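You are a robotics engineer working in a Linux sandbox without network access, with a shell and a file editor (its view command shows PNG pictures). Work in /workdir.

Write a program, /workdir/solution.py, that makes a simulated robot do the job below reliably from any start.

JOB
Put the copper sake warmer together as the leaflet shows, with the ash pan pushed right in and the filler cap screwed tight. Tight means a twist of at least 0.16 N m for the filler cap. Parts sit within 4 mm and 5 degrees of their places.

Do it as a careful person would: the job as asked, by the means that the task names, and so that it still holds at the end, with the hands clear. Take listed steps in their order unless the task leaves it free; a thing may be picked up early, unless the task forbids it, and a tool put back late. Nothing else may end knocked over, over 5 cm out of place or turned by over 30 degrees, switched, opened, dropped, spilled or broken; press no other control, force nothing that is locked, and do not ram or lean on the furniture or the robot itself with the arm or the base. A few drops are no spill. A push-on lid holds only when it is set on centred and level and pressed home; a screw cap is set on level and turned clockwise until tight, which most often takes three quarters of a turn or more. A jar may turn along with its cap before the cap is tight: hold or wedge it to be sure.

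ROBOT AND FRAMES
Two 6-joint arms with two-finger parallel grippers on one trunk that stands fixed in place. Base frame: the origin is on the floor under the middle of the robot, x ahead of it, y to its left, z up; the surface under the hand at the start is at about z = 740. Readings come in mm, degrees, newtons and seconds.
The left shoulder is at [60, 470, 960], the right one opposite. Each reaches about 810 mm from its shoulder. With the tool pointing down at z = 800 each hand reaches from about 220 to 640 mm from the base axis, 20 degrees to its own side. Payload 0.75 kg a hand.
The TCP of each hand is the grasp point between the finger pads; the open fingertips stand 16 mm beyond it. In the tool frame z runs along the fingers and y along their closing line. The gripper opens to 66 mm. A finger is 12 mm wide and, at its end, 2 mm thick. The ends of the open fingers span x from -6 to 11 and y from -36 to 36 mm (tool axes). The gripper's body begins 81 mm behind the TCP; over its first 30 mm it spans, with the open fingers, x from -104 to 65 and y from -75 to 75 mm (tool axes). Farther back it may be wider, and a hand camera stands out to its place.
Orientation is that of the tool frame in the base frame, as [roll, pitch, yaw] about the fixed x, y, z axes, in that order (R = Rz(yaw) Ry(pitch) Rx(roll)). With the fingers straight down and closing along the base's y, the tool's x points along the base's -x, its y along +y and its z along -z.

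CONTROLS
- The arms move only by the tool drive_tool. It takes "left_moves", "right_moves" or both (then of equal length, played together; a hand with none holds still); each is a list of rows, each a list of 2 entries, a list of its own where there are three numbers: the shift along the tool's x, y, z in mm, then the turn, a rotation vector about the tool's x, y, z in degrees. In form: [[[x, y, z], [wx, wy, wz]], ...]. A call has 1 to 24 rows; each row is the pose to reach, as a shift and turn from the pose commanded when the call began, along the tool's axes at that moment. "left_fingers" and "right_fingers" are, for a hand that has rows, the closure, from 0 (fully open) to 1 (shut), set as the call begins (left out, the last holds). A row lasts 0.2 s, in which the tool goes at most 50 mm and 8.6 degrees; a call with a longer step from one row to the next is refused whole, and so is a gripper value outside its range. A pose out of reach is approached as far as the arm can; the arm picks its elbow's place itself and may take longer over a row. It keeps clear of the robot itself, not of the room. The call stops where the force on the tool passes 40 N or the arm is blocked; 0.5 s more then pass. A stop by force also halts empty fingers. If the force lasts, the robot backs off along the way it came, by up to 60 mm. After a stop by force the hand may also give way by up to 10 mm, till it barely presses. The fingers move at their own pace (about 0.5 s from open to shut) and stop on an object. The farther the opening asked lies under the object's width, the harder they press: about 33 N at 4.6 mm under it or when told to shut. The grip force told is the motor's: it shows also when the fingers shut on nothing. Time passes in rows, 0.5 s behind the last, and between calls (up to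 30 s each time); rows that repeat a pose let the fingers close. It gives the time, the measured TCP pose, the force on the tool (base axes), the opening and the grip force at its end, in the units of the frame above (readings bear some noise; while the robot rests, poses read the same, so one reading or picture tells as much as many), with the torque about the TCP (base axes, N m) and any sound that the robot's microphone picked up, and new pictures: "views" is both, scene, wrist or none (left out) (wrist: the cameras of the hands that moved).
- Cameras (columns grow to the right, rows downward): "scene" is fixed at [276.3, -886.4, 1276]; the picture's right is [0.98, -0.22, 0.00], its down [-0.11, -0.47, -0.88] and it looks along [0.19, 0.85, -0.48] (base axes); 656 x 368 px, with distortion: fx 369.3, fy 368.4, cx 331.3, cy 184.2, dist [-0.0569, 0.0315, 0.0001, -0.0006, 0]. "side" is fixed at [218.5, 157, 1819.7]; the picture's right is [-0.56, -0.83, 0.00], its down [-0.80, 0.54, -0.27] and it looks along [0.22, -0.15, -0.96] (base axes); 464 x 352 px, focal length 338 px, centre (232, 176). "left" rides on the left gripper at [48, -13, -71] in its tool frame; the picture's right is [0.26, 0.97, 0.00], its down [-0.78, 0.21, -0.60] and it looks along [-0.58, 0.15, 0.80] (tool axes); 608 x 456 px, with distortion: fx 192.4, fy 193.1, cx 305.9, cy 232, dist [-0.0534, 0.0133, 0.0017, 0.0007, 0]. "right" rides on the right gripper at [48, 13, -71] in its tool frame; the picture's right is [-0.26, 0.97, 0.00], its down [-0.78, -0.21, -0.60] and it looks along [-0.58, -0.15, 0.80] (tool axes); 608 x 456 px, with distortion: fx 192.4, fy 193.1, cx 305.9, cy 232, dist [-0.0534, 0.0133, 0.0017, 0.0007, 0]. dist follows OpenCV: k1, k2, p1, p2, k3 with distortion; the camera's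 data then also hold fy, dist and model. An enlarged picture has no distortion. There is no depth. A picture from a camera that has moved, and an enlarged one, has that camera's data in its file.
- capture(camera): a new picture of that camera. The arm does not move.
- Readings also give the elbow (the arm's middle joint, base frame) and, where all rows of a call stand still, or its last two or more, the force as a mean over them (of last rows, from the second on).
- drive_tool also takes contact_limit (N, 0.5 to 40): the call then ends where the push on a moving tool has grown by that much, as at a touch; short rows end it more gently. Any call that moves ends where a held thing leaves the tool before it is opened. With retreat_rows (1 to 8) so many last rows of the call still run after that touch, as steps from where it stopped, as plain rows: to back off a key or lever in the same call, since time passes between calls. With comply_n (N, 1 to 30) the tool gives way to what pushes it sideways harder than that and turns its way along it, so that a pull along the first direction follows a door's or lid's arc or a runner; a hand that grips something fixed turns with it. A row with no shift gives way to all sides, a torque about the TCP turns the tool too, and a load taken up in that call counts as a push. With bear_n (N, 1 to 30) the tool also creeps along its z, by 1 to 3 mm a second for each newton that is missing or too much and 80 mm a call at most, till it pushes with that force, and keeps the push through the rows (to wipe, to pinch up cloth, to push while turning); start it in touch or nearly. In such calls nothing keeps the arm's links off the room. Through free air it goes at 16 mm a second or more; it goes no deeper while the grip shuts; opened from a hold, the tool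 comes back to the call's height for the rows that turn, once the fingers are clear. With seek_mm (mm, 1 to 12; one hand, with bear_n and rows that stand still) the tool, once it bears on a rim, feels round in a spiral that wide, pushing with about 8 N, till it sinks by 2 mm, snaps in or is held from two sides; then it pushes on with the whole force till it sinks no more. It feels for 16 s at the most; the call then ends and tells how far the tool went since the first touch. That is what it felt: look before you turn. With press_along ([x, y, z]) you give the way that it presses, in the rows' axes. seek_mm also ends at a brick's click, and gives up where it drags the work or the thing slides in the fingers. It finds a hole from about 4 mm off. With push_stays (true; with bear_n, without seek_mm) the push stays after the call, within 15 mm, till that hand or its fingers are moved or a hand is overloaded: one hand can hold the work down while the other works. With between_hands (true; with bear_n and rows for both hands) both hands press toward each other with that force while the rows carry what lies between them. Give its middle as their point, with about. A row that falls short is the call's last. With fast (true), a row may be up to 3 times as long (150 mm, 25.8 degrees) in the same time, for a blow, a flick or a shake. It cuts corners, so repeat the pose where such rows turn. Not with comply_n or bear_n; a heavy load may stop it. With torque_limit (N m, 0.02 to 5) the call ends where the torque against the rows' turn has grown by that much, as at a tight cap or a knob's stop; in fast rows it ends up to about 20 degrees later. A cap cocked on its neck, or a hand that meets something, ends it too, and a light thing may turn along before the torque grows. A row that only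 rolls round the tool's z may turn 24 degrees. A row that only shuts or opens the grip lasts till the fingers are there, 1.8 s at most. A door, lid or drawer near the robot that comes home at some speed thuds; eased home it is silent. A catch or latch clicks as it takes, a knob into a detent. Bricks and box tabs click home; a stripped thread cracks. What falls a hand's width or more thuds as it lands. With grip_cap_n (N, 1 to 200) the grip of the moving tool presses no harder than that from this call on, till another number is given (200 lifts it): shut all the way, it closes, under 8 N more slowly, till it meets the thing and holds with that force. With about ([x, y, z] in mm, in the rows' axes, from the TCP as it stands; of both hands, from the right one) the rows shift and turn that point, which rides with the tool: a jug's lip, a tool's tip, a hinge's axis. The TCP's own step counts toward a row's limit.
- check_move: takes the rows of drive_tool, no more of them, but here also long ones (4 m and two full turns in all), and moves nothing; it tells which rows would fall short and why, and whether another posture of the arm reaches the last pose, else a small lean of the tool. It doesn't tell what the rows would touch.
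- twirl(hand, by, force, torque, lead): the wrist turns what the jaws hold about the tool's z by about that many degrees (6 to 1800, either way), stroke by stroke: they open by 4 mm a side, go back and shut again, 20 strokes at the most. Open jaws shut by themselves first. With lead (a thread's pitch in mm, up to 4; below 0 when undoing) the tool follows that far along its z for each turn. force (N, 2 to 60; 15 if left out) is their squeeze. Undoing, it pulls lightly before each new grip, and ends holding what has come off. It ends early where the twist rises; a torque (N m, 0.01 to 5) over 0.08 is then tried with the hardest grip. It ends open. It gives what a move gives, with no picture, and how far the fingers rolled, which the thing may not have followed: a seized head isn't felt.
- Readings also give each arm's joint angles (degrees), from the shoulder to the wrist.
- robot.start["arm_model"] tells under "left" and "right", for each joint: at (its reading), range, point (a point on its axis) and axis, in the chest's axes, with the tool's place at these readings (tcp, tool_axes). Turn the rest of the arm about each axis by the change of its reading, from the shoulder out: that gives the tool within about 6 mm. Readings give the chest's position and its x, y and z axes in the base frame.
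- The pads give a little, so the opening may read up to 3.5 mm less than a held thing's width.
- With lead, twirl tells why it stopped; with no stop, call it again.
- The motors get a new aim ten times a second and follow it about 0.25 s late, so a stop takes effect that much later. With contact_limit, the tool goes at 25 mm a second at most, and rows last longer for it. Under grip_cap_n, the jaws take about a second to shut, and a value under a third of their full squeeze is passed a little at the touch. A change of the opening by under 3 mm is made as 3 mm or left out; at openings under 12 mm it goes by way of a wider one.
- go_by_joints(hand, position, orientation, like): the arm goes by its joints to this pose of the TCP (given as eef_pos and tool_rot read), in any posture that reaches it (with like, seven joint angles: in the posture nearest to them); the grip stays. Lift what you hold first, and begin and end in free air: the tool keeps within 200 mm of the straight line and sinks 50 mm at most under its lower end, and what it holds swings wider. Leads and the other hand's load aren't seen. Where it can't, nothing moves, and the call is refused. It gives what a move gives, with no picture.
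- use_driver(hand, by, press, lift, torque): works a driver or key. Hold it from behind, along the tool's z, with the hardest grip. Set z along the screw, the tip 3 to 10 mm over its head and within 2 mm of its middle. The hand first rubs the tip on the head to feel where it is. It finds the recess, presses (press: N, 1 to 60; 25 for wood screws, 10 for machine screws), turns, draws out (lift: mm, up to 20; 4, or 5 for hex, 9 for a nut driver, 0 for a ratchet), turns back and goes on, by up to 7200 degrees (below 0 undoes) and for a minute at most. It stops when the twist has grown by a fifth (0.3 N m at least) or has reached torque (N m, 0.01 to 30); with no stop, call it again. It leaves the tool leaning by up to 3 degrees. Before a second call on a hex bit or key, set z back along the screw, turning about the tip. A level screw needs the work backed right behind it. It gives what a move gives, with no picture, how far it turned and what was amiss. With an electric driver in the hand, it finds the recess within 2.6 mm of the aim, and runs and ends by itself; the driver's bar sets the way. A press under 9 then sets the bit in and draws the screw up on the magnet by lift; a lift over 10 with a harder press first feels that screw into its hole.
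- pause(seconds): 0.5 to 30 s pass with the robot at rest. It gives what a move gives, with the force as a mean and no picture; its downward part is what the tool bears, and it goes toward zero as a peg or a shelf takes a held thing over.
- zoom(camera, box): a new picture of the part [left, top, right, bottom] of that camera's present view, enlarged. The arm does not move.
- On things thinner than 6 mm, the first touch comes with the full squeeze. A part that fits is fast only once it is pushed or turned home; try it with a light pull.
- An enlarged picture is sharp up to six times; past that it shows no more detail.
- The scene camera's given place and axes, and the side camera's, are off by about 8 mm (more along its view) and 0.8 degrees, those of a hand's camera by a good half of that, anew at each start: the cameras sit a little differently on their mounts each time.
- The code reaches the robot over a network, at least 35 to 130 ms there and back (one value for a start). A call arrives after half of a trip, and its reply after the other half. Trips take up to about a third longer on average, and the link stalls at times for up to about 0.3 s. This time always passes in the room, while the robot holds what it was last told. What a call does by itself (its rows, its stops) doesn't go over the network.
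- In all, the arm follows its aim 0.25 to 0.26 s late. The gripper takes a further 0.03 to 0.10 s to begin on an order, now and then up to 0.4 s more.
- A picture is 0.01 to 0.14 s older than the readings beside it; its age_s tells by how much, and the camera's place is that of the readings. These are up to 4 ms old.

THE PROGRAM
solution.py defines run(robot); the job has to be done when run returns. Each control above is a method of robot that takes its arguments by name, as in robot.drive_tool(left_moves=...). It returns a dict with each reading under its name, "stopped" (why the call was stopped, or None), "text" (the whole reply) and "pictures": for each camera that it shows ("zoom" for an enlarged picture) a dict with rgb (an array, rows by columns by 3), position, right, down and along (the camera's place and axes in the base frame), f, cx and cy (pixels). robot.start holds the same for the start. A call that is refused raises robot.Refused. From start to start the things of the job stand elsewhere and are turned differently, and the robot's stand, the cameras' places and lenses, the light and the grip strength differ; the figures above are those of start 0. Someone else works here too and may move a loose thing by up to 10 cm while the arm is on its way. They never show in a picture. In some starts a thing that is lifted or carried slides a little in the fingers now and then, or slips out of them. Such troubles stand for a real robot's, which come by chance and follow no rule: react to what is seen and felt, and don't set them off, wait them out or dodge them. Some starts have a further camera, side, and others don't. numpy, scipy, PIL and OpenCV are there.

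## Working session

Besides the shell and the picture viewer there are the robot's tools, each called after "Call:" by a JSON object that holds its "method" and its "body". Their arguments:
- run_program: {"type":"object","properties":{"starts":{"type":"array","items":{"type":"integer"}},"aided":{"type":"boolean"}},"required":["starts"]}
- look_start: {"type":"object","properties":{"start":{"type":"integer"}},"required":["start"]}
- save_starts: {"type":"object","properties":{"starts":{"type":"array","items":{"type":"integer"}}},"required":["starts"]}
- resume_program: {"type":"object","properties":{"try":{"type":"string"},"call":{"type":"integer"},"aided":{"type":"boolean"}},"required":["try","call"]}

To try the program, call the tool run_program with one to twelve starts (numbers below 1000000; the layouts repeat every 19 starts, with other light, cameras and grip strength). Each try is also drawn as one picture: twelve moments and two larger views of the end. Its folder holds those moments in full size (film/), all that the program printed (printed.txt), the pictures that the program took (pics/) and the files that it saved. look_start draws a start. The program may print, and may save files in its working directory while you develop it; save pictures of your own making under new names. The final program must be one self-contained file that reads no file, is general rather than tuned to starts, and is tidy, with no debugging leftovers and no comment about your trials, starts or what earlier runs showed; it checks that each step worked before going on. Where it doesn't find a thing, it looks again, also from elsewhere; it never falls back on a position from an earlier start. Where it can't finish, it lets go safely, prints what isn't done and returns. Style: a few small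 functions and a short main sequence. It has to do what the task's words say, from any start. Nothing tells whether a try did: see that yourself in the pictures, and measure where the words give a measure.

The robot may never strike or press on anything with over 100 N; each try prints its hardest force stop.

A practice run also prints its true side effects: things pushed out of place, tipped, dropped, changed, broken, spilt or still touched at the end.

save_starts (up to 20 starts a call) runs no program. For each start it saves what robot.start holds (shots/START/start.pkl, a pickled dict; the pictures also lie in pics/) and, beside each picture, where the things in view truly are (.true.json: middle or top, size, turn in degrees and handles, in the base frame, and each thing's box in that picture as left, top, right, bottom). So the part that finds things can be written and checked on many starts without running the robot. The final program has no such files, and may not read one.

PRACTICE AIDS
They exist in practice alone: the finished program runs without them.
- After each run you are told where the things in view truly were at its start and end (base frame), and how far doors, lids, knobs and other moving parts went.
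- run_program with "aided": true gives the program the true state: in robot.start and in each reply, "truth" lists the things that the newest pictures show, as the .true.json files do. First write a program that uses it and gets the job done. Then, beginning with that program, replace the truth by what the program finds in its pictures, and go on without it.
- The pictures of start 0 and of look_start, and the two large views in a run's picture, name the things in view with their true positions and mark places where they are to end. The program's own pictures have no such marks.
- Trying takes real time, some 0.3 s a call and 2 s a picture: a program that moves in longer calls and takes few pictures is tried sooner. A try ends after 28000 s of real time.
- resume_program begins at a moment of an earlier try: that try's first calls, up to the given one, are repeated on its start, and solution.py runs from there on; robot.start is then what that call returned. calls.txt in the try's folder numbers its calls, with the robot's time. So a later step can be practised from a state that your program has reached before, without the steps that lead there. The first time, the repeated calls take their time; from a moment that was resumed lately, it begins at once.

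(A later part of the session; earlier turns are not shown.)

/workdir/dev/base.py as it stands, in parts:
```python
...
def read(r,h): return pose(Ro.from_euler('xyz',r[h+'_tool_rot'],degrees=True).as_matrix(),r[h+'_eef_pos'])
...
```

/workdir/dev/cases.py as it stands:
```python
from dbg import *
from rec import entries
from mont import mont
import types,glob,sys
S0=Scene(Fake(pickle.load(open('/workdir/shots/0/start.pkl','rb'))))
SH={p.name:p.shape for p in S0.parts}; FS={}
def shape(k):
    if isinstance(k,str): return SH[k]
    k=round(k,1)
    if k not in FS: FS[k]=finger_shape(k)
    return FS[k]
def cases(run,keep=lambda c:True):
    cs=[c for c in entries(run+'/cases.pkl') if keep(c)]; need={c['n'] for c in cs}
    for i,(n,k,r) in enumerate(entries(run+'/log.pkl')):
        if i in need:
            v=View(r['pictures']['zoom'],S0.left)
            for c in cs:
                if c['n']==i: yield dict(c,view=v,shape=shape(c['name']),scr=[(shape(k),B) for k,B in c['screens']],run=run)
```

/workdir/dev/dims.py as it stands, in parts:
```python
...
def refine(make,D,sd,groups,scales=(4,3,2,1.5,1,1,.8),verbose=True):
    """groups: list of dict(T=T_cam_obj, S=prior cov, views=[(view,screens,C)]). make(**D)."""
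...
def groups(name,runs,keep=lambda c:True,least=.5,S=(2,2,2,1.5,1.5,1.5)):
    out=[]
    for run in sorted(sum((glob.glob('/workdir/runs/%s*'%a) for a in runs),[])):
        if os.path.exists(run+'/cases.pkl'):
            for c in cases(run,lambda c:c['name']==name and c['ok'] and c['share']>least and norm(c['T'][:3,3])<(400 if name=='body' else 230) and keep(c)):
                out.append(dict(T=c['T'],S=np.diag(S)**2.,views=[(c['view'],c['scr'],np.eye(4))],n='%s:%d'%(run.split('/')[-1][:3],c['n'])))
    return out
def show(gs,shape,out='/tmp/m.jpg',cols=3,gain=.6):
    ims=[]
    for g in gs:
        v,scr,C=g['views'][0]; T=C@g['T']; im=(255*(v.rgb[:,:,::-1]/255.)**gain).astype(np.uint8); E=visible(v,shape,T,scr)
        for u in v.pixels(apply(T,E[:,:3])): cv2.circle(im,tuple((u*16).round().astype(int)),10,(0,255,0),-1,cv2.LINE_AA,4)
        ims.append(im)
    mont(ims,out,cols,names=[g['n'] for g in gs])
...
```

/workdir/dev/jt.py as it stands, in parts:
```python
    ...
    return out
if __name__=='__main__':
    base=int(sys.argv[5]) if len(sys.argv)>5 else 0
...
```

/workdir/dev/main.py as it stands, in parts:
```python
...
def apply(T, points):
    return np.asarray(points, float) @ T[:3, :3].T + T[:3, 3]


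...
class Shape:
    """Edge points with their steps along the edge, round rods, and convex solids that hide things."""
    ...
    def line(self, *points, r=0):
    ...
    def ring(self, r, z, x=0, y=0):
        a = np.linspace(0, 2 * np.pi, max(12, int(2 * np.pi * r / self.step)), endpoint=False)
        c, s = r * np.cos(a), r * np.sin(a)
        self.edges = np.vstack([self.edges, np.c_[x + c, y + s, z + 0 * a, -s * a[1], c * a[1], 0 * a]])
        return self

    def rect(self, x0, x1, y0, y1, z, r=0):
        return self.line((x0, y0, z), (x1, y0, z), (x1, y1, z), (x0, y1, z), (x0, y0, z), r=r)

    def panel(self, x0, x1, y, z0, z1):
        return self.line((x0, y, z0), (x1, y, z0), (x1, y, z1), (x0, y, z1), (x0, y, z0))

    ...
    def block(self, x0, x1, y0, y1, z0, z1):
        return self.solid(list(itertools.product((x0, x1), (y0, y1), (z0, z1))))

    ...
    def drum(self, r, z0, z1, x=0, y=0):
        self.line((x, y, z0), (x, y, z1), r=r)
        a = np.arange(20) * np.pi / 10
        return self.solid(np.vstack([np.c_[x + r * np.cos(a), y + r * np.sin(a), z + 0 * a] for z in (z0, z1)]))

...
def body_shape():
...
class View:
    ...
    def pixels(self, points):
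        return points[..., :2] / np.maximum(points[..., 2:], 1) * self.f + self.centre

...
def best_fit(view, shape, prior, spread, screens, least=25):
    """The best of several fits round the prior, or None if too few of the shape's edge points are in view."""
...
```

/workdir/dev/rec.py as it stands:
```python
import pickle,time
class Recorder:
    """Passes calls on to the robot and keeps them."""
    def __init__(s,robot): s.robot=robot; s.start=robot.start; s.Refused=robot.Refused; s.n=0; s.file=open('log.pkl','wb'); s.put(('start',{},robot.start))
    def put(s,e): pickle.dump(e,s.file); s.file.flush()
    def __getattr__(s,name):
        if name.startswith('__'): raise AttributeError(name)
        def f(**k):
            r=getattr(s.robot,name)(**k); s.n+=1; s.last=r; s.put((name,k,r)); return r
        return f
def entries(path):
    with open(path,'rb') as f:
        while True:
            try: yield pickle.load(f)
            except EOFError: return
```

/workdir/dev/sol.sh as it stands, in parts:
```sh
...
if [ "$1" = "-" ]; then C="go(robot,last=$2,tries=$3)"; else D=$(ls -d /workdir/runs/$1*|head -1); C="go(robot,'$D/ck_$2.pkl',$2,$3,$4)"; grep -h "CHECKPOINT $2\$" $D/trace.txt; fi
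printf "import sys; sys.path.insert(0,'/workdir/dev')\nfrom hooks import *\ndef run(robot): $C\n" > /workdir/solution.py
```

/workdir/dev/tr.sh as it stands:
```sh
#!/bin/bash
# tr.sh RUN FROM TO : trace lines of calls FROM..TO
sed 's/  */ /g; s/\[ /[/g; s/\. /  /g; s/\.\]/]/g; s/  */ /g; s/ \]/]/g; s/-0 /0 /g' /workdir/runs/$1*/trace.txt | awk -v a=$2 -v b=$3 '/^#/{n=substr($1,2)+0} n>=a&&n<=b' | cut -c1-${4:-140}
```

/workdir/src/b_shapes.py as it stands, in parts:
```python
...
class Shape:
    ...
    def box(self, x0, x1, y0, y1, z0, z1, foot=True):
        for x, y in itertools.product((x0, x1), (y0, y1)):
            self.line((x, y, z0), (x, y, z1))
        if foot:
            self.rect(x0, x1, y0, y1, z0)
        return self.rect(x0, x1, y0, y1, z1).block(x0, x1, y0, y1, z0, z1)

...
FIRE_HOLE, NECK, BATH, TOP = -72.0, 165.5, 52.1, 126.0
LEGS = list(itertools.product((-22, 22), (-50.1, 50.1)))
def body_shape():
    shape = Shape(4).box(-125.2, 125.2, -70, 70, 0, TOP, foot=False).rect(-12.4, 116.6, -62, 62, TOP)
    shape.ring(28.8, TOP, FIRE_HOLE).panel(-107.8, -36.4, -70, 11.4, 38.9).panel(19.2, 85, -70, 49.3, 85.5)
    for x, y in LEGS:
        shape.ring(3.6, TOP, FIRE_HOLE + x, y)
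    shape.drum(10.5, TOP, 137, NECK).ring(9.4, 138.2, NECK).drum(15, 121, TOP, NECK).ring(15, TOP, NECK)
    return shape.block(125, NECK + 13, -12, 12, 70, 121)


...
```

View /tmp/m.jpg

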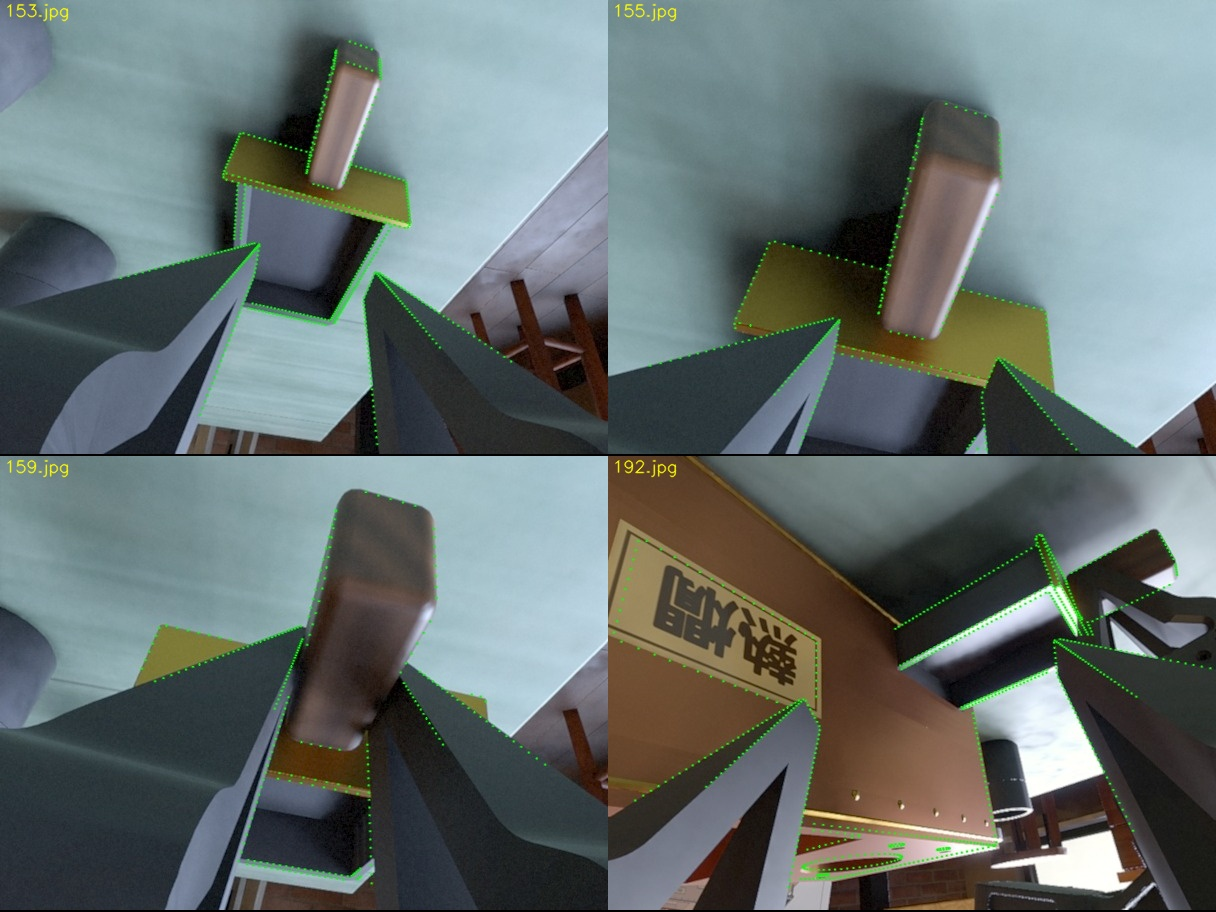

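```bash
cd /workdir/dev; cat > /tmp/r1.py <<'E'
import sys; sys.path.insert(0,'/workdir/dev')
from dims import *
def rectify(v,T,origin,ex,ey,w,h,k=4):
    x,y=np.meshgrid(np.arange(w*k)/k,np.arange(h*k)/k)
    P=np.array(origin)+x[...,None]*np.array(ex)+y[...,None]*np.array(ey)
    px=v.pixels(apply(T,P)).astype(np.float32)
    im=cv2.remap(v.rgb[:,:,::-1],px,None,cv2.INTER_LINEAR)
    return (255*(im/255.)**.6).astype(np.uint8)
if __name__=='__main__':
  gs=groups('body',['026','018'],least=.55)
  print([(g['n'],round(norm(g['T'][:3,3]))) for g in gs])
  ims=[]
  for g in gs:
    if g['n'] in sys.argv[1:]:
        im=rectify(g['views'][0][0],g['T'],(-140,-70,140),(1,0,0),(0,0,-1),280,150)
        for x in range(-140,140,20): cv2.line(im,((x+140)*4,0),((x+140)*4,10),(0,255,0)); cv2.putText(im,str(x),((x+140)*4,22),0,.4,(0,255,0))
        for z in range(0,140,10): cv2.line(im,(0,(140-z)*4),(10,(140-z)*4),(0,255,0)); cv2.putText(im,str(z),(12,(140-z)*4),0,.4,(0,255,0))
        ims.append(im)
  if ims: cv2.imwrite('/tmp/m.jpg',np.vstack(ims))
E
python /tmp/r1.py
```

```text
[('018:7', 365), ('018:20', 360), ('018:117', 278), ('018:119', 244), ('018:129', 367), ('018:135', 267), ('018:137', 231), ('018:149', 360), ('018:185', 361), ('018:187', 379), ('018:189', 346), ('018:213', 294), ('018:215', 277), ('026:18', 258), ('026:20', 258), ('026:29', 258), ('026:32', 258), ('026:35', 263), ('026:37', 262), ('026:39', 262), ('026:41', 262), ('026:43', 262), ('026:45', 262), ('026:47', 262), ('026:49', 262), ('026:51', 266), ('026:53', 265)]
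```

```bash
cd /workdir/dev; python /tmp/r1.py 026:18 026:43 >/dev/null; cp /tmp/m.jpg /tmp/m1.jpg; python /tmp/r1.py 018:149 018:129 > /dev/null
```

```text
(no output)
```

View /tmp/m1.jpg

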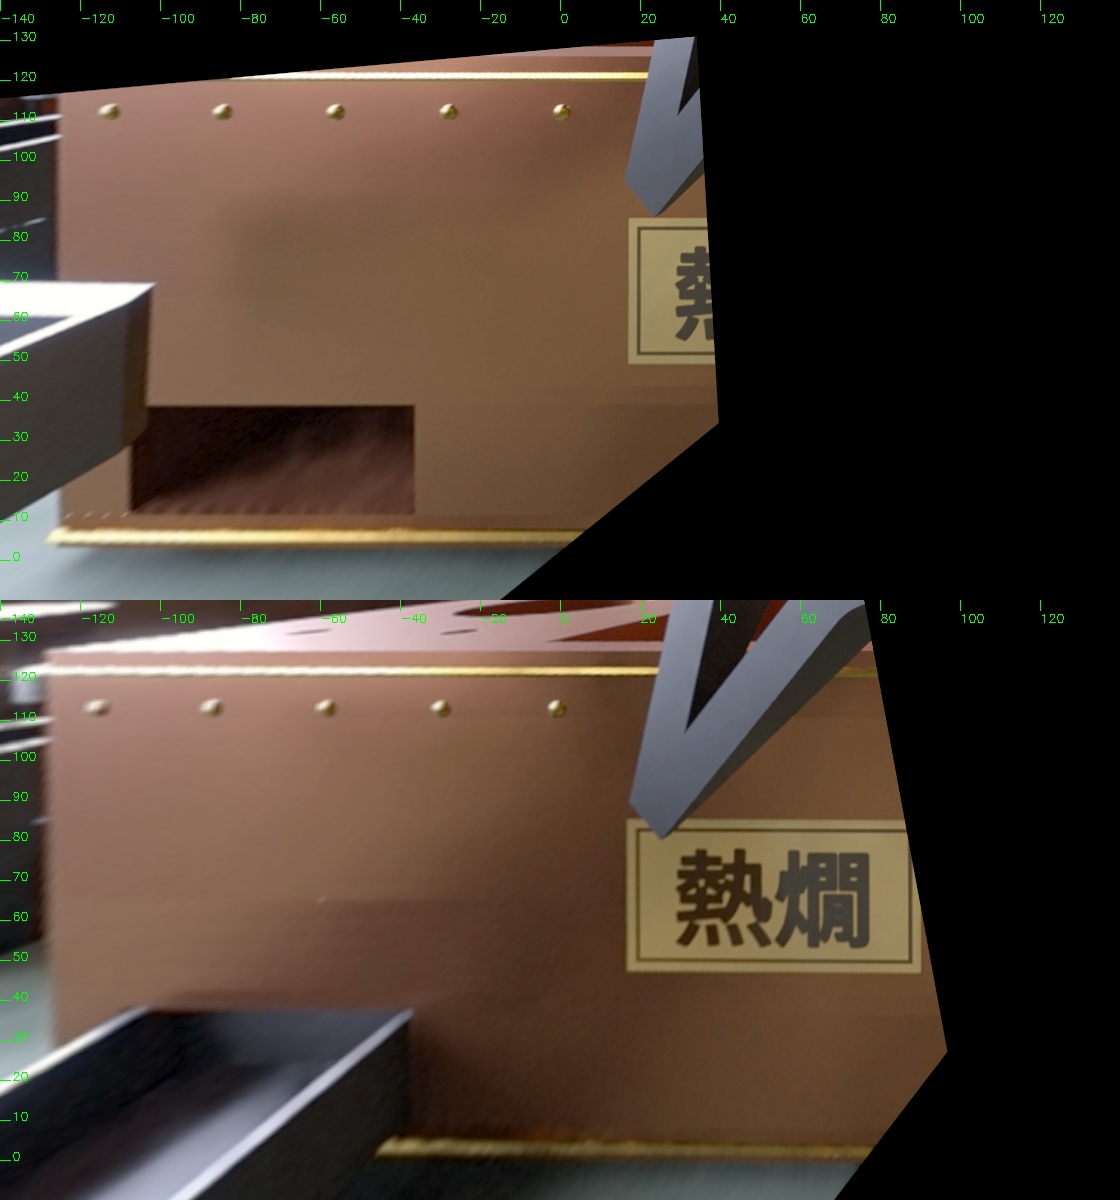

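View /tmp/m.jpg

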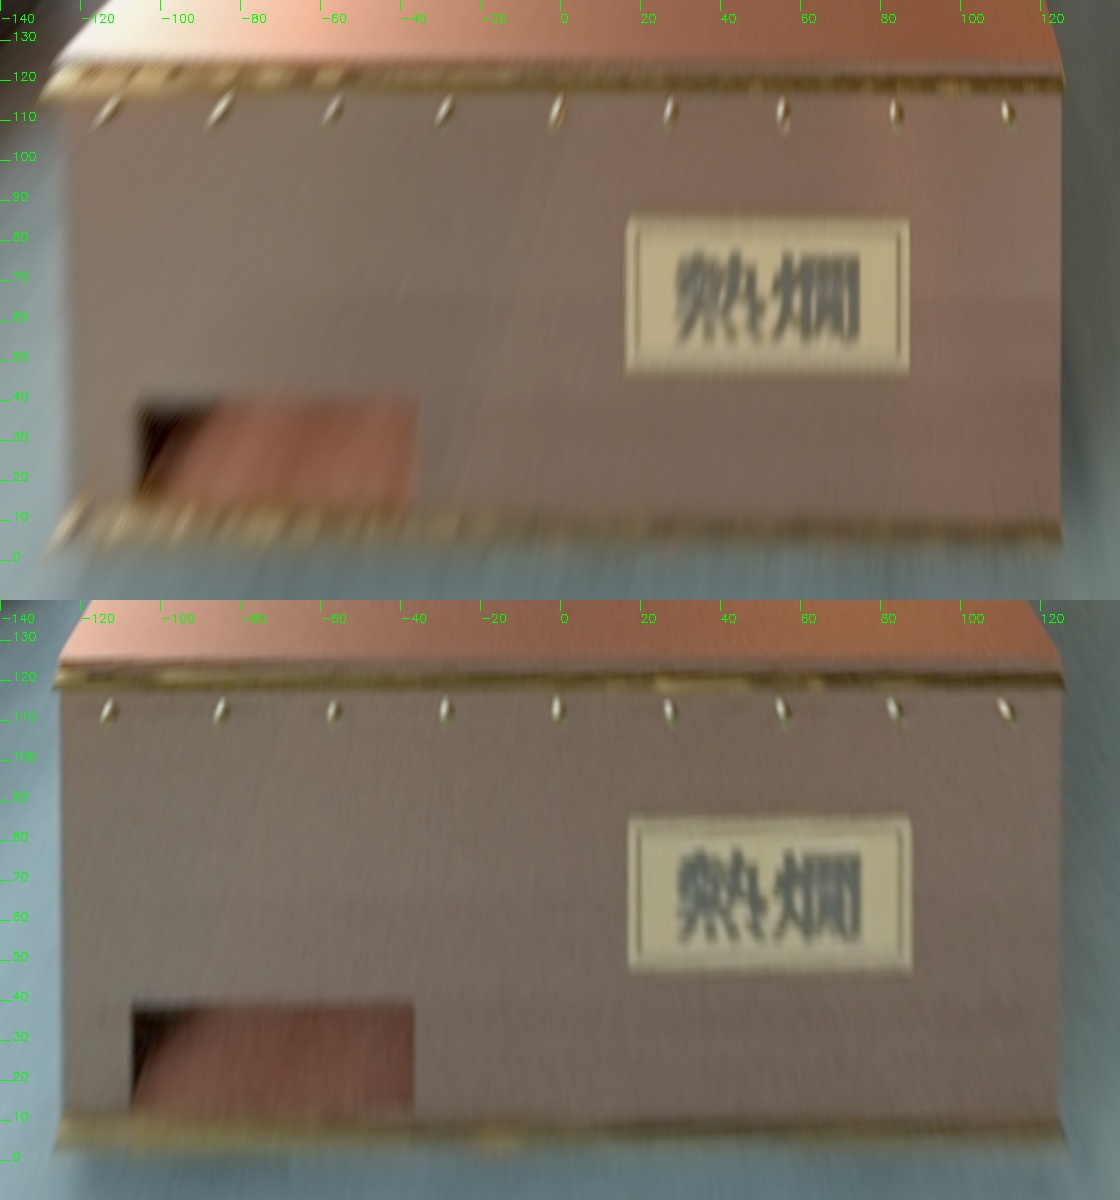

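```bash
cd /workdir/dev; cat > /tmp/p2.py <<'E'
import sys; sys.path.insert(0,'/workdir/dev')
from dims import *
def body(L,W,lx0,lx1,lz0,lz1,sx0,sx1,sz0,sz1,zt,rt,ot,zb,rb,ob,bx0,bx1,by,fr,fx,lr):
    shape = Shape(4).box(-L,L,-W,W, 0, TOP, foot=False).rect(bx0,bx1,-by,by,TOP)
    shape.ring(fr, TOP, fx).panel(sx0,sx1,-W,sz0,sz1).panel(lx0,lx1,-W-.1,lz0,lz1)
    for x, y in LEGS: shape.ring(lr, TOP, fx + x, y)
    shape.rect(-L-ot,L+ot,-W-ot,W+ot,zt,rt).rect(-L-ob,L+ob,-W-ob,W+ob,zb,rb)
    shape.drum(10.5, TOP, 137, NECK).ring(9.4, 138.2, NECK).drum(15, 121, TOP, NECK).ring(15, TOP, NECK)
    return shape.block(125, NECK + 13, -12, 12, 70, 121)
D=dict(L=125.2,W=70,lx0=17.1,lx1=87.1,lz0=49.5,lz1=85.5,sx0=-107.8,sx1=-36.4,sz0=11.4,sz1=38.9,zt=121.5,rt=1.6,ot=0,zb=7,rb=2,ob=0,bx0=-12.4,bx1=116.6,by=62,fr=28.8,fx=-72,lr=3.6)
gs=groups('body',['026','018','025'],lambda c:c['n']%4<2 or c['n']<30,least=.55,S=(4,4,4,2,2,2)); print(len(gs))
sh=body(**D); out=[];o2=[]
for g in gs:
    v,scr,_=g['views'][0]; o2.append(best_fit(v,body_shape(),g['T'],g['S'],scr)[1]); r=best_fit(v,sh,g['T'],g['S'],scr); g['T']=r[0]; out.append(r[1])
print(np.round(o2,2),np.round(out,2))
D=refine(body,D,{'*':.6,'L':.1,'W':.1},gs,scales=(1.5,1,1,1,1))
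show([g for g in gs if g['n'] in('026:18','026:41','018:129','018:137')],body(**D),cols=2)
E
python /tmp/p2.py
```

```text
25Traceback (most recent call last):
  File "/tmp/p2.py", line 14, in <module>
    v,scr,_=g['views'][0]; o2.append(best_fit(v,body_shape(),g['T'],g['S'],scr)[1]); r=best_fit(v,sh,g['T'],g['S'],scr); g['T']=r[0]; out.append(r[1])
                                     ~~~~~~~~~~~~~~~~~~~~~~~~~~~~~~~~~~~~~~~~~~^^^
TypeError: 'NoneType' object is not subscriptable
```

View /tmp/m.jpg

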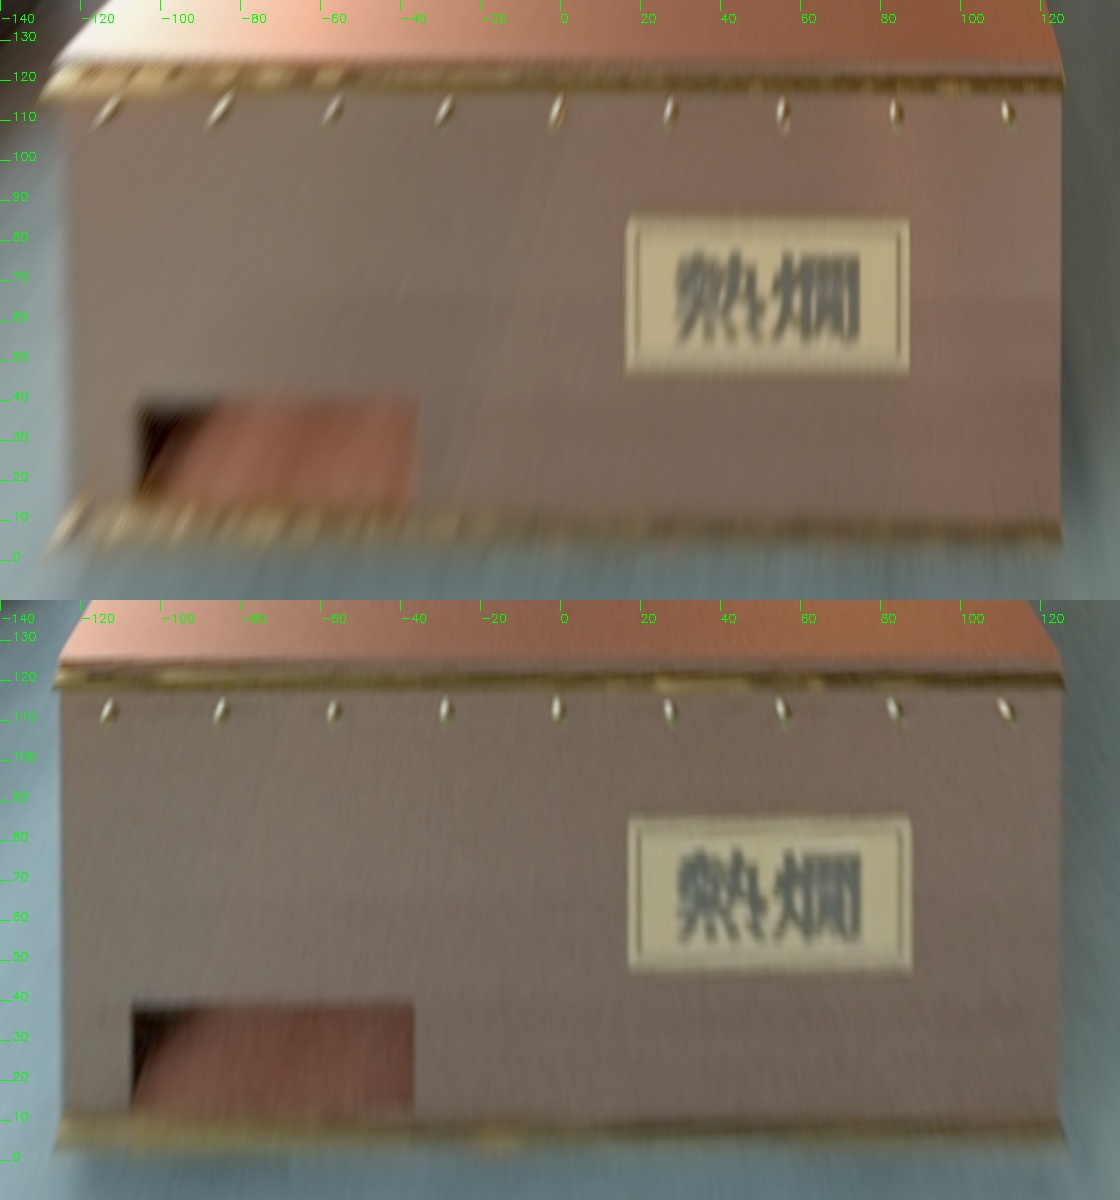

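```bash
cd /workdir/dev; sed -i 's/^for g in gs:/gs=[g for g in gs if len(visible(g["views"][0][0],sh,g["T"],g["views"][0][1]))>60]\nfor g in gs:/; s/\.rect(-L-ob,L+ob,-W-ob,W+ob,zb,rb)/.rect(-L-ob,L+ob,-W-ob,W+ob,zb,rb).rect(-L,L,-W,W,zt+rt).rect(-L,L,-W,W,zb+rb)/' /tmp/p2.py; python /tmp/p2.py && echo OK
```

```text
25
[0.85 0.85 0.73 0.81 0.91 0.74 0.87 0.93 0.9  0.89 0.73 0.97 0.95 0.88 0.75 0.78 0.8  0.8  0.71] [0.79 0.78 0.66 0.75 0.86 0.66 0.8  0.61 0.5  0.59 0.62 0.67 0.75 0.53 0.62 0.6  0.6  0.6  0.55]
L=125.37(0.06) W=70.08(0.05) lx0=16.91(0.19) lx1=86.07(0.24) lz0=50.41(0.17) lz1=85.30(0.10) sx0=-108.01(0.38) sx1=-36.62(0.25) sz0=11.88(0.29) sz1=38.70(0.17) zt=121.26(0.04) rt=0.80(0.02) ot=0.20(0.04) zb=6.86(0.25) rb=3.34(0.12) ob=-2.02(0.19) bx0=-12.11(0.10) bx1=116.75(0.08) by=61.81(0.06) fr=28.56(0.07) fx=-72.08(0.10) lr=3.29(0.07) share 0.778
OK
```

```bash
cd /workdir/dev; sed -i '/shape.rect(-L-ot/d' /tmp/p2.py; python /tmp/p2.py && echo OK
```

```text
25
[0.85 0.85 0.73 0.81 0.91 0.74 0.87 0.93 0.9  0.73 0.88 0.78 0.78 0.8  0.8  0.7 ] [0.85 0.86 0.74 0.81 0.91 0.75 0.87 0.93 0.91 0.74 0.9  0.75 0.74 0.72 0.78 0.66]
L=125.30(0.07) W=70.16(0.05) lx0=17.00(0.19) lx1=87.04(0.20) lz0=49.62(0.23) lz1=84.90(0.14) sx0=-107.62(0.36) sx1=-36.33(0.25) sz0=11.07(0.30) sz1=38.35(0.19) zt=121.50(0.60) rt=1.60(0.60) ot=0.00(0.60) zb=7.00(0.60) rb=2.00(0.60) ob=0.00(0.60) bx0=-12.09(0.11) bx1=116.71(0.08) by=61.81(0.07) fr=28.57(0.07) fx=-72.07(0.10) lr=3.28(0.07) share 0.819
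OK
```

View /tmp/m.jpg

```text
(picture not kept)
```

```bash
cd /workdir; python - <<'E'
s=open('src/b_shapes.py').read()
s=s.replace("""    shape = Shape(4).box(-125.2, 125.2, -70, 70, 0, TOP, foot=False).rect(-12.4, 116.6, -62, 62, TOP)
    shape.ring(28.8, TOP, FIRE_HOLE).panel(-107.8, -36.4, -70, 11.4, 38.9).panel(19.2, 85, -70, 49.3, 85.5)
    for x, y in LEGS:
        shape.ring(3.6, TOP, FIRE_HOLE + x, y)
""","""    shape = Shape(4).box(-125.2, 125.2, -70, 70, 0, TOP, foot=False).rect(-12.2, 116.6, -61.9, 61.9, TOP)
    shape.ring(28.7, TOP, FIRE_HOLE).panel(-107.8, -36.3, -70, 11.4, 38.7)
    shape.panel(17, 87.1, -70, 49.3, 85.3).panel(19.3, 84.8, -70, 51.6, 83)
    for x, y in LEGS:
        shape.ring(3.4, TOP, FIRE_HOLE + x, y)
""")
open('src/b_shapes.py','w').write(s)
E
cat > /tmp/p3.py <<'E'
import sys; sys.path.insert(0,'/workdir/dev')
from dims import *
gs=groups('body',['026'],least=.3,S=(3,3,3,1,1,1)); sh=body_shape()
T0=gs[0]['T']
for g in gs:
    v,scr,_=g['views'][0]
    for S in (np.diag([.5,.5,.5,.2,.2,.2])**2,np.diag([4,4,4,1.5,1.5,1.5])**2):
        r=best_fit(v,sh,T0,S,scr); print(g['n'],'%.2f'%r[1],gap(T0,r[0]).round(1),end=' | ')
    print()
E
cd dev; python /tmp/p3.py
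```

```text
026:18 0.90 [ 0.1 -0.2  0.2  0.1  0.1 -0. ] | 026:18 0.91 [ 0.4 -0.3  0.5  0.2  0.1 -0.1] | 
026:20 0.88 [-0.3  0.   0.6 -0.1  0.   0. ] | 026:20 0.91 [ 0.2 -0.2  1.7  0.3 -0.1 -0.1] | Traceback (most recent call last):
  File "/tmp/p3.py", line 8, in <module>
    r=best_fit(v,sh,T0,S,scr); print(g['n'],'%.2f'%r[1],gap(T0,r[0]).round(1),end=' | ')
                                                   ~^^^
TypeError: 'NoneType' object is not subscriptable
```

```bash
cd /workdir/dev; sed -i 's/^for g in gs:/for g in [g for g in gs if norm(gap(T0,g["T"])[:3])<40]:/' /tmp/p3.py; python /tmp/p3.py
```

```text
026:18 0.90 [ 0.1 -0.2  0.2  0.1  0.1 -0. ] | 026:18 0.91 [ 0.4 -0.3  0.5  0.2  0.1 -0.1] | 
026:20 0.88 [-0.3  0.   0.6 -0.1  0.   0. ] | 026:20 0.91 [ 0.2 -0.2  1.7  0.3 -0.1 -0.1] | Traceback (most recent call last):
  File "/tmp/p3.py", line 8, in <module>
    r=best_fit(v,sh,T0,S,scr); print(g['n'],'%.2f'%r[1],gap(T0,r[0]).round(1),end=' | ')
                                                   ~^^^
TypeError: 'NoneType' object is not subscriptable
```

```bash
cd /workdir/dev; sed -i "s/r=best_fit(v,sh,T0,S,scr); print/r=best_fit(v,sh,T0,S,scr) or (T0,0); print/" /tmp/p3.py; python /tmp/p3.py; cd ..; dev/tr.sh 026 150 191 130 | grep -v "^#[0-9]* off" | tail -48
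```

```text
026:18 0.90 [ 0.1 -0.2  0.2  0.1  0.1 -0. ] | 026:18 0.91 [ 0.4 -0.3  0.5  0.2  0.1 -0.1] | 
026:20 0.88 [-0.3  0.   0.6 -0.1  0.   0. ] | 026:20 0.91 [ 0.2 -0.2  1.7  0.3 -0.1 -0.1] | 
026:23 0.00 [ 0. -0. -0.  0.  0.  0.] | 026:23 0.00 [ 0. -0. -0.  0.  0.  0.] | 
026:26 0.00 [ 0. -0. -0.  0.  0.  0.] | 026:26 0.00 [ 0. -0. -0.  0.  0.  0.] | 
026:29 0.00 [ 0. -0. -0.  0.  0.  0.] | 026:29 0.00 [ 0. -0. -0.  0.  0.  0.] | 
026:32 0.00 [ 0. -0. -0.  0.  0.  0.] | 026:32 0.00 [ 0. -0. -0.  0.  0.  0.] | 
026:35 0.72 [-1.   0.7  3.9  0.2  0.2  0.2] | 026:35 0.74 [-0.8  0.8  4.3  0.5  0.1  0.1] | 
026:37 0.47 [-0.5  0.3  2.3 -0.9 -0.2 -0.1] | 026:37 0.77 [-1.9  1.1  4.5  0.5  0.1  0. ] | 
026:39 0.59 [-0.7 -0.7  4.4  0.2  0.4 -0.2] | 026:39 0.72 [-1.2  0.9  5.   0.5  0.1  0.1] | 
026:41 0.37 [-1.5  1.1  0.6 -0.1 -0.3  0.4] | 026:41 0.74 [-1.6  1.   5.2  0.5  0.2  0.2] | 
026:43 0.36 [-1.5  1.   0.9 -0.1 -0.3  0.4] | 026:43 0.74 [-1.7  1.   5.5  0.5  0.2  0.2] | 
026:45 0.36 [-0.7 -0.6 -0.3  0.3  0.2 -0.3] | 026:45 0.78 [-2.7  1.1  5.6  0.5  0.2  0.1] | 
026:47 0.36 [-1.8  0.9  1.4 -0.1 -0.3  0.4] | 026:47 0.78 [-2.8  1.2  5.9  0.5  0.3  0.1] | 
026:49 0.37 [-1.  -0.5  0.2  0.3  0.2 -0.3] | 026:49 0.78 [-2.9  1.2  6.1  0.5  0.3  0.1] | 
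026:51 0.35 [-0.6 -0.5  0.2  0.3  0.3 -0.1] | 026:51 0.78 [-3.1  1.2  6.3  0.5  0.3  0.1] | 
026:53 0.36 [-0.  -0.5  0.3  0.2  0.5  0.1] | 026:53 0.77 [-3.1  1.2  6.6  0.6  0.3  0.1] | 
026:55 0.25 [-0.4 -0.5  0.6  0.1  0.4 -0.3] | 026:55 0.64 [-3.2  1.2  6.7  0.6  0.3  0.1] | 
#160 mv l [0 0 97] miss [-1.2 -0.8 1.4 -0.2 0.3 0] F [3 0 -9] w15.4 
#161 mv l [-134 -307 -1] miss [3 3.6 -5.8 1.1 -0.8 0] F [-3 9 -1] w15.4 
#162 mv l [-3 -4 -79] miss [-2.2 2.9 0 0.4 0.3 -0.4] F [0 -2 2] w15.4 
#163 grip 66 -> 65.6
#164 mv r [21 242 -35] miss [1.2 -0.1 -4.9 -0.9 0.2 -0.2] F [-5 -6 -3] w65.6 
#165 mv r [20 242 -30] miss [-1 0.7 -2.6 -0.6 0.2 -0] F [-7 -12 -2] w65.6 
#165 mv r [42 483 -70] miss [-1 0.7 -2.6 -0.6 0.2 -0] F [-7 -12 -2] w65.6 
#166 mv r [1 -1 -117] miss [2.9 -0.9 1.6 -0.3 -0.6 0.1] F [1 2 4] w65.6 
#167 see r body 0.87 n86 [0.3 0.6 0.5 0.2 -0.1 -0.2]
#168 mv l [12 -5 -58] miss [2 -3 1.7 -0.2 -0.3 0.3] F [-3 6 4] w15.4 
#168 line_up ash pan body
#169 see r ash pan 0.86 n385 [0.1 0.9 0.5 -0.3 0.1 -0.2]
#169 see r body 0.80 n40 [-0.2 0.2 0.1 0 0.1 0]
#170 see l ash pan 0.86 n117 [0.1 0 0.1 0 -0.1 -0.1]
#170 see l body hidden
#171 mv l [7 0 -2] miss [0.3 -0.9 0.7 -0.4 -0.1 0.1] F [-4 7 3] w15.4 
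#172 see r ash pan 0.83 n382 [0.6 0.8 -0.1 0.4 -0.2 0]
#172 see r body 0.37 n17 [0 0 0 0 0 -0]
#173 see l ash pan 0.85 n124 [0 -0.2 0 -0.2 0 -0.1]
#173 see l body hidden
#174 mv l [1 1 -0] miss [0.5 -2.1 0.1 -0.6 0.1 -0] F [-4 7 2] w15.4 
#175 see r ash pan 0.79 n379 [-0.5 0.2 0.8 0.2 -0.1 0.1]
#175 see r body 0.48 n18 [0.1 0.1 0 0 0 0]
#176 see l ash pan 0.84 n124 [0.2 -0.2 -0.2 -0.2 0 -0]
#176 see l body hidden
#177 mv l [-1 2 -1] miss [2.4 -0.8 0.7 0 -0.3 -0.1] F [0 4 2] w15.4 
#178 see r ash pan 0.82 n374 [-0.3 0.1 0.6 0.1 0 0]
#178 see r body 0.69 n16 [0.1 0 0 0 0 0]
#179 see l ash pan 0.79 n108 [0.2 -0.1 -0.1 -0.1 0 -0]
#179 see l body hidden
#180 mv l [-2 0 -1] miss [-0.4 0.7 -0.7 0.1 0.3 0] F [2 -2 2] w15.4 
#181 see r ash pan 0.82 n391 [-0.5 0.1 0.7 0.2 0 -0]
#181 see r body 0.56 n20 [0 0 0 0 0 0]
#182 see l ash pan 0.82 n124 [0.2 -0.1 -0.3 -0.1 0 0]
#182 see l body hidden
#183 mv l [6 -3 -2] miss [1.5 -0.6 -0.9 -0.2 0.2 0.8] F [-9 9 5] w15.4 
#184 see r ash pan 0.68 n366 [-0.7 0.6 1.5 1.6 -0.2 -0.2]
#184 see r body 0.40/0.67 n255 [-6.4 5.2 0.8 0.2 0.1 0.6]
#185 mv l [9 1 1] miss [-8.1 -1.8 -2.5 0.6 0.4 0] F [-12 11 2] w15.4 
#186 see r ash pan 0.68 n399 [-0.5 0.5 1.9 2.8 -0.6 0.1]
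#186 see r body 0.73 n250 [0.8 -0.1 0.6 0.1 0 0.1]
#187 mv l [9 0 3] miss [-7.4 -1.6 -3 0.2 0.2 0.5] F [-15 12 4] w15.4 
#188 see r ash pan 0.65 n380 [-0.4 0.3 2 2.6 -0.1 0]
#188 see r body 0.66 n252 [-0.7 -0.1 0.4 0 0 -0.1]
#189 mv l [9 2 3] miss [-2.9 -2.7 -1.3 -0.2 0.2 0.5] F [-16 11 4] w15.4 
#190 see r ash pan 0.61 n326 [-0.2 0 1.4 1.3 0.2 0.1]
#190 see r body 0.66 n251 [-0.5 0.1 0.3 0 0 -0]
#191 mv l [9 1 1] miss [-6.3 -1.7 -2.7 -0.1 0.3 0.4] F [-15 11 3] w15.4 
```

```bash
cd /workdir/dev; cat > /tmp/q.py <<'E'
import sys; sys.path.insert(0,'/workdir/dev')
from rec import entries
import numpy as np
for i,(n,k,r) in enumerate(entries('/workdir/runs/026_start9/log.pkl')):
    if i>=16 and (i%3==0 or i<20):
        p=r.get('pictures',{}).get('zoom')
        print(i,n,k.get('camera',''),r.get('clock'),r.get('right_eef_pos'),r.get('right_tool_rot'),np.round(p['position'],1) if p else '', list(r.keys()) if i==18 else '')
E
python /tmp/q.py
```

```text
16 drive_tool  287.2 [340.2, 16.1, 976.1] [-175.6, 29.7, -120.9]  
17 drive_tool  289.2 [342.6, 15.2, 860.8] [-175.4, 30.4, -119.9]  
18 zoom right None None None [288.4 -42.7 896.1] ['stopped', 'text', '3.66 times; it has an f, cx and cy of its own', 'pictures']
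19 drive_tool  291.3 [342.3, 14.6, 859.9] [-175.4, 30.3, -119.9]  
21 zoom left None None None [232.9 134.9 829.2] 
24 zoom left None None None [240.6 134.4 827.7] 
27 zoom left None None None [242.6 133.5 827.8] 
30 zoom left None None None [244.  133.7 827.6] 
33 zoom left None None None [241.4 134.8 826.6] 
36 drive_tool  301.8 [342.0, 13.5, 856.9] [-176.1, 30.2, -120.3]  
39 zoom right None None None [288.2 -44.3 892.6] 
42 drive_tool  307.2 [342.1, 13.3, 856.2] [-176.1, 30.1, -120.3]  
45 zoom right None None None [288.3 -44.6 892. ] 
48 drive_tool  312.5 [341.9, 13.0, 855.4] [-176.1, 30.0, -120.4]  
51 zoom right None None None [288.2 -45.1 891.7] 
54 drive_tool  319.2 [341.8, 12.7, 855.0] [-176.2, 30.0, -120.4]  
57 zoom right None None None [288.2 -44.9 891.1] 
```

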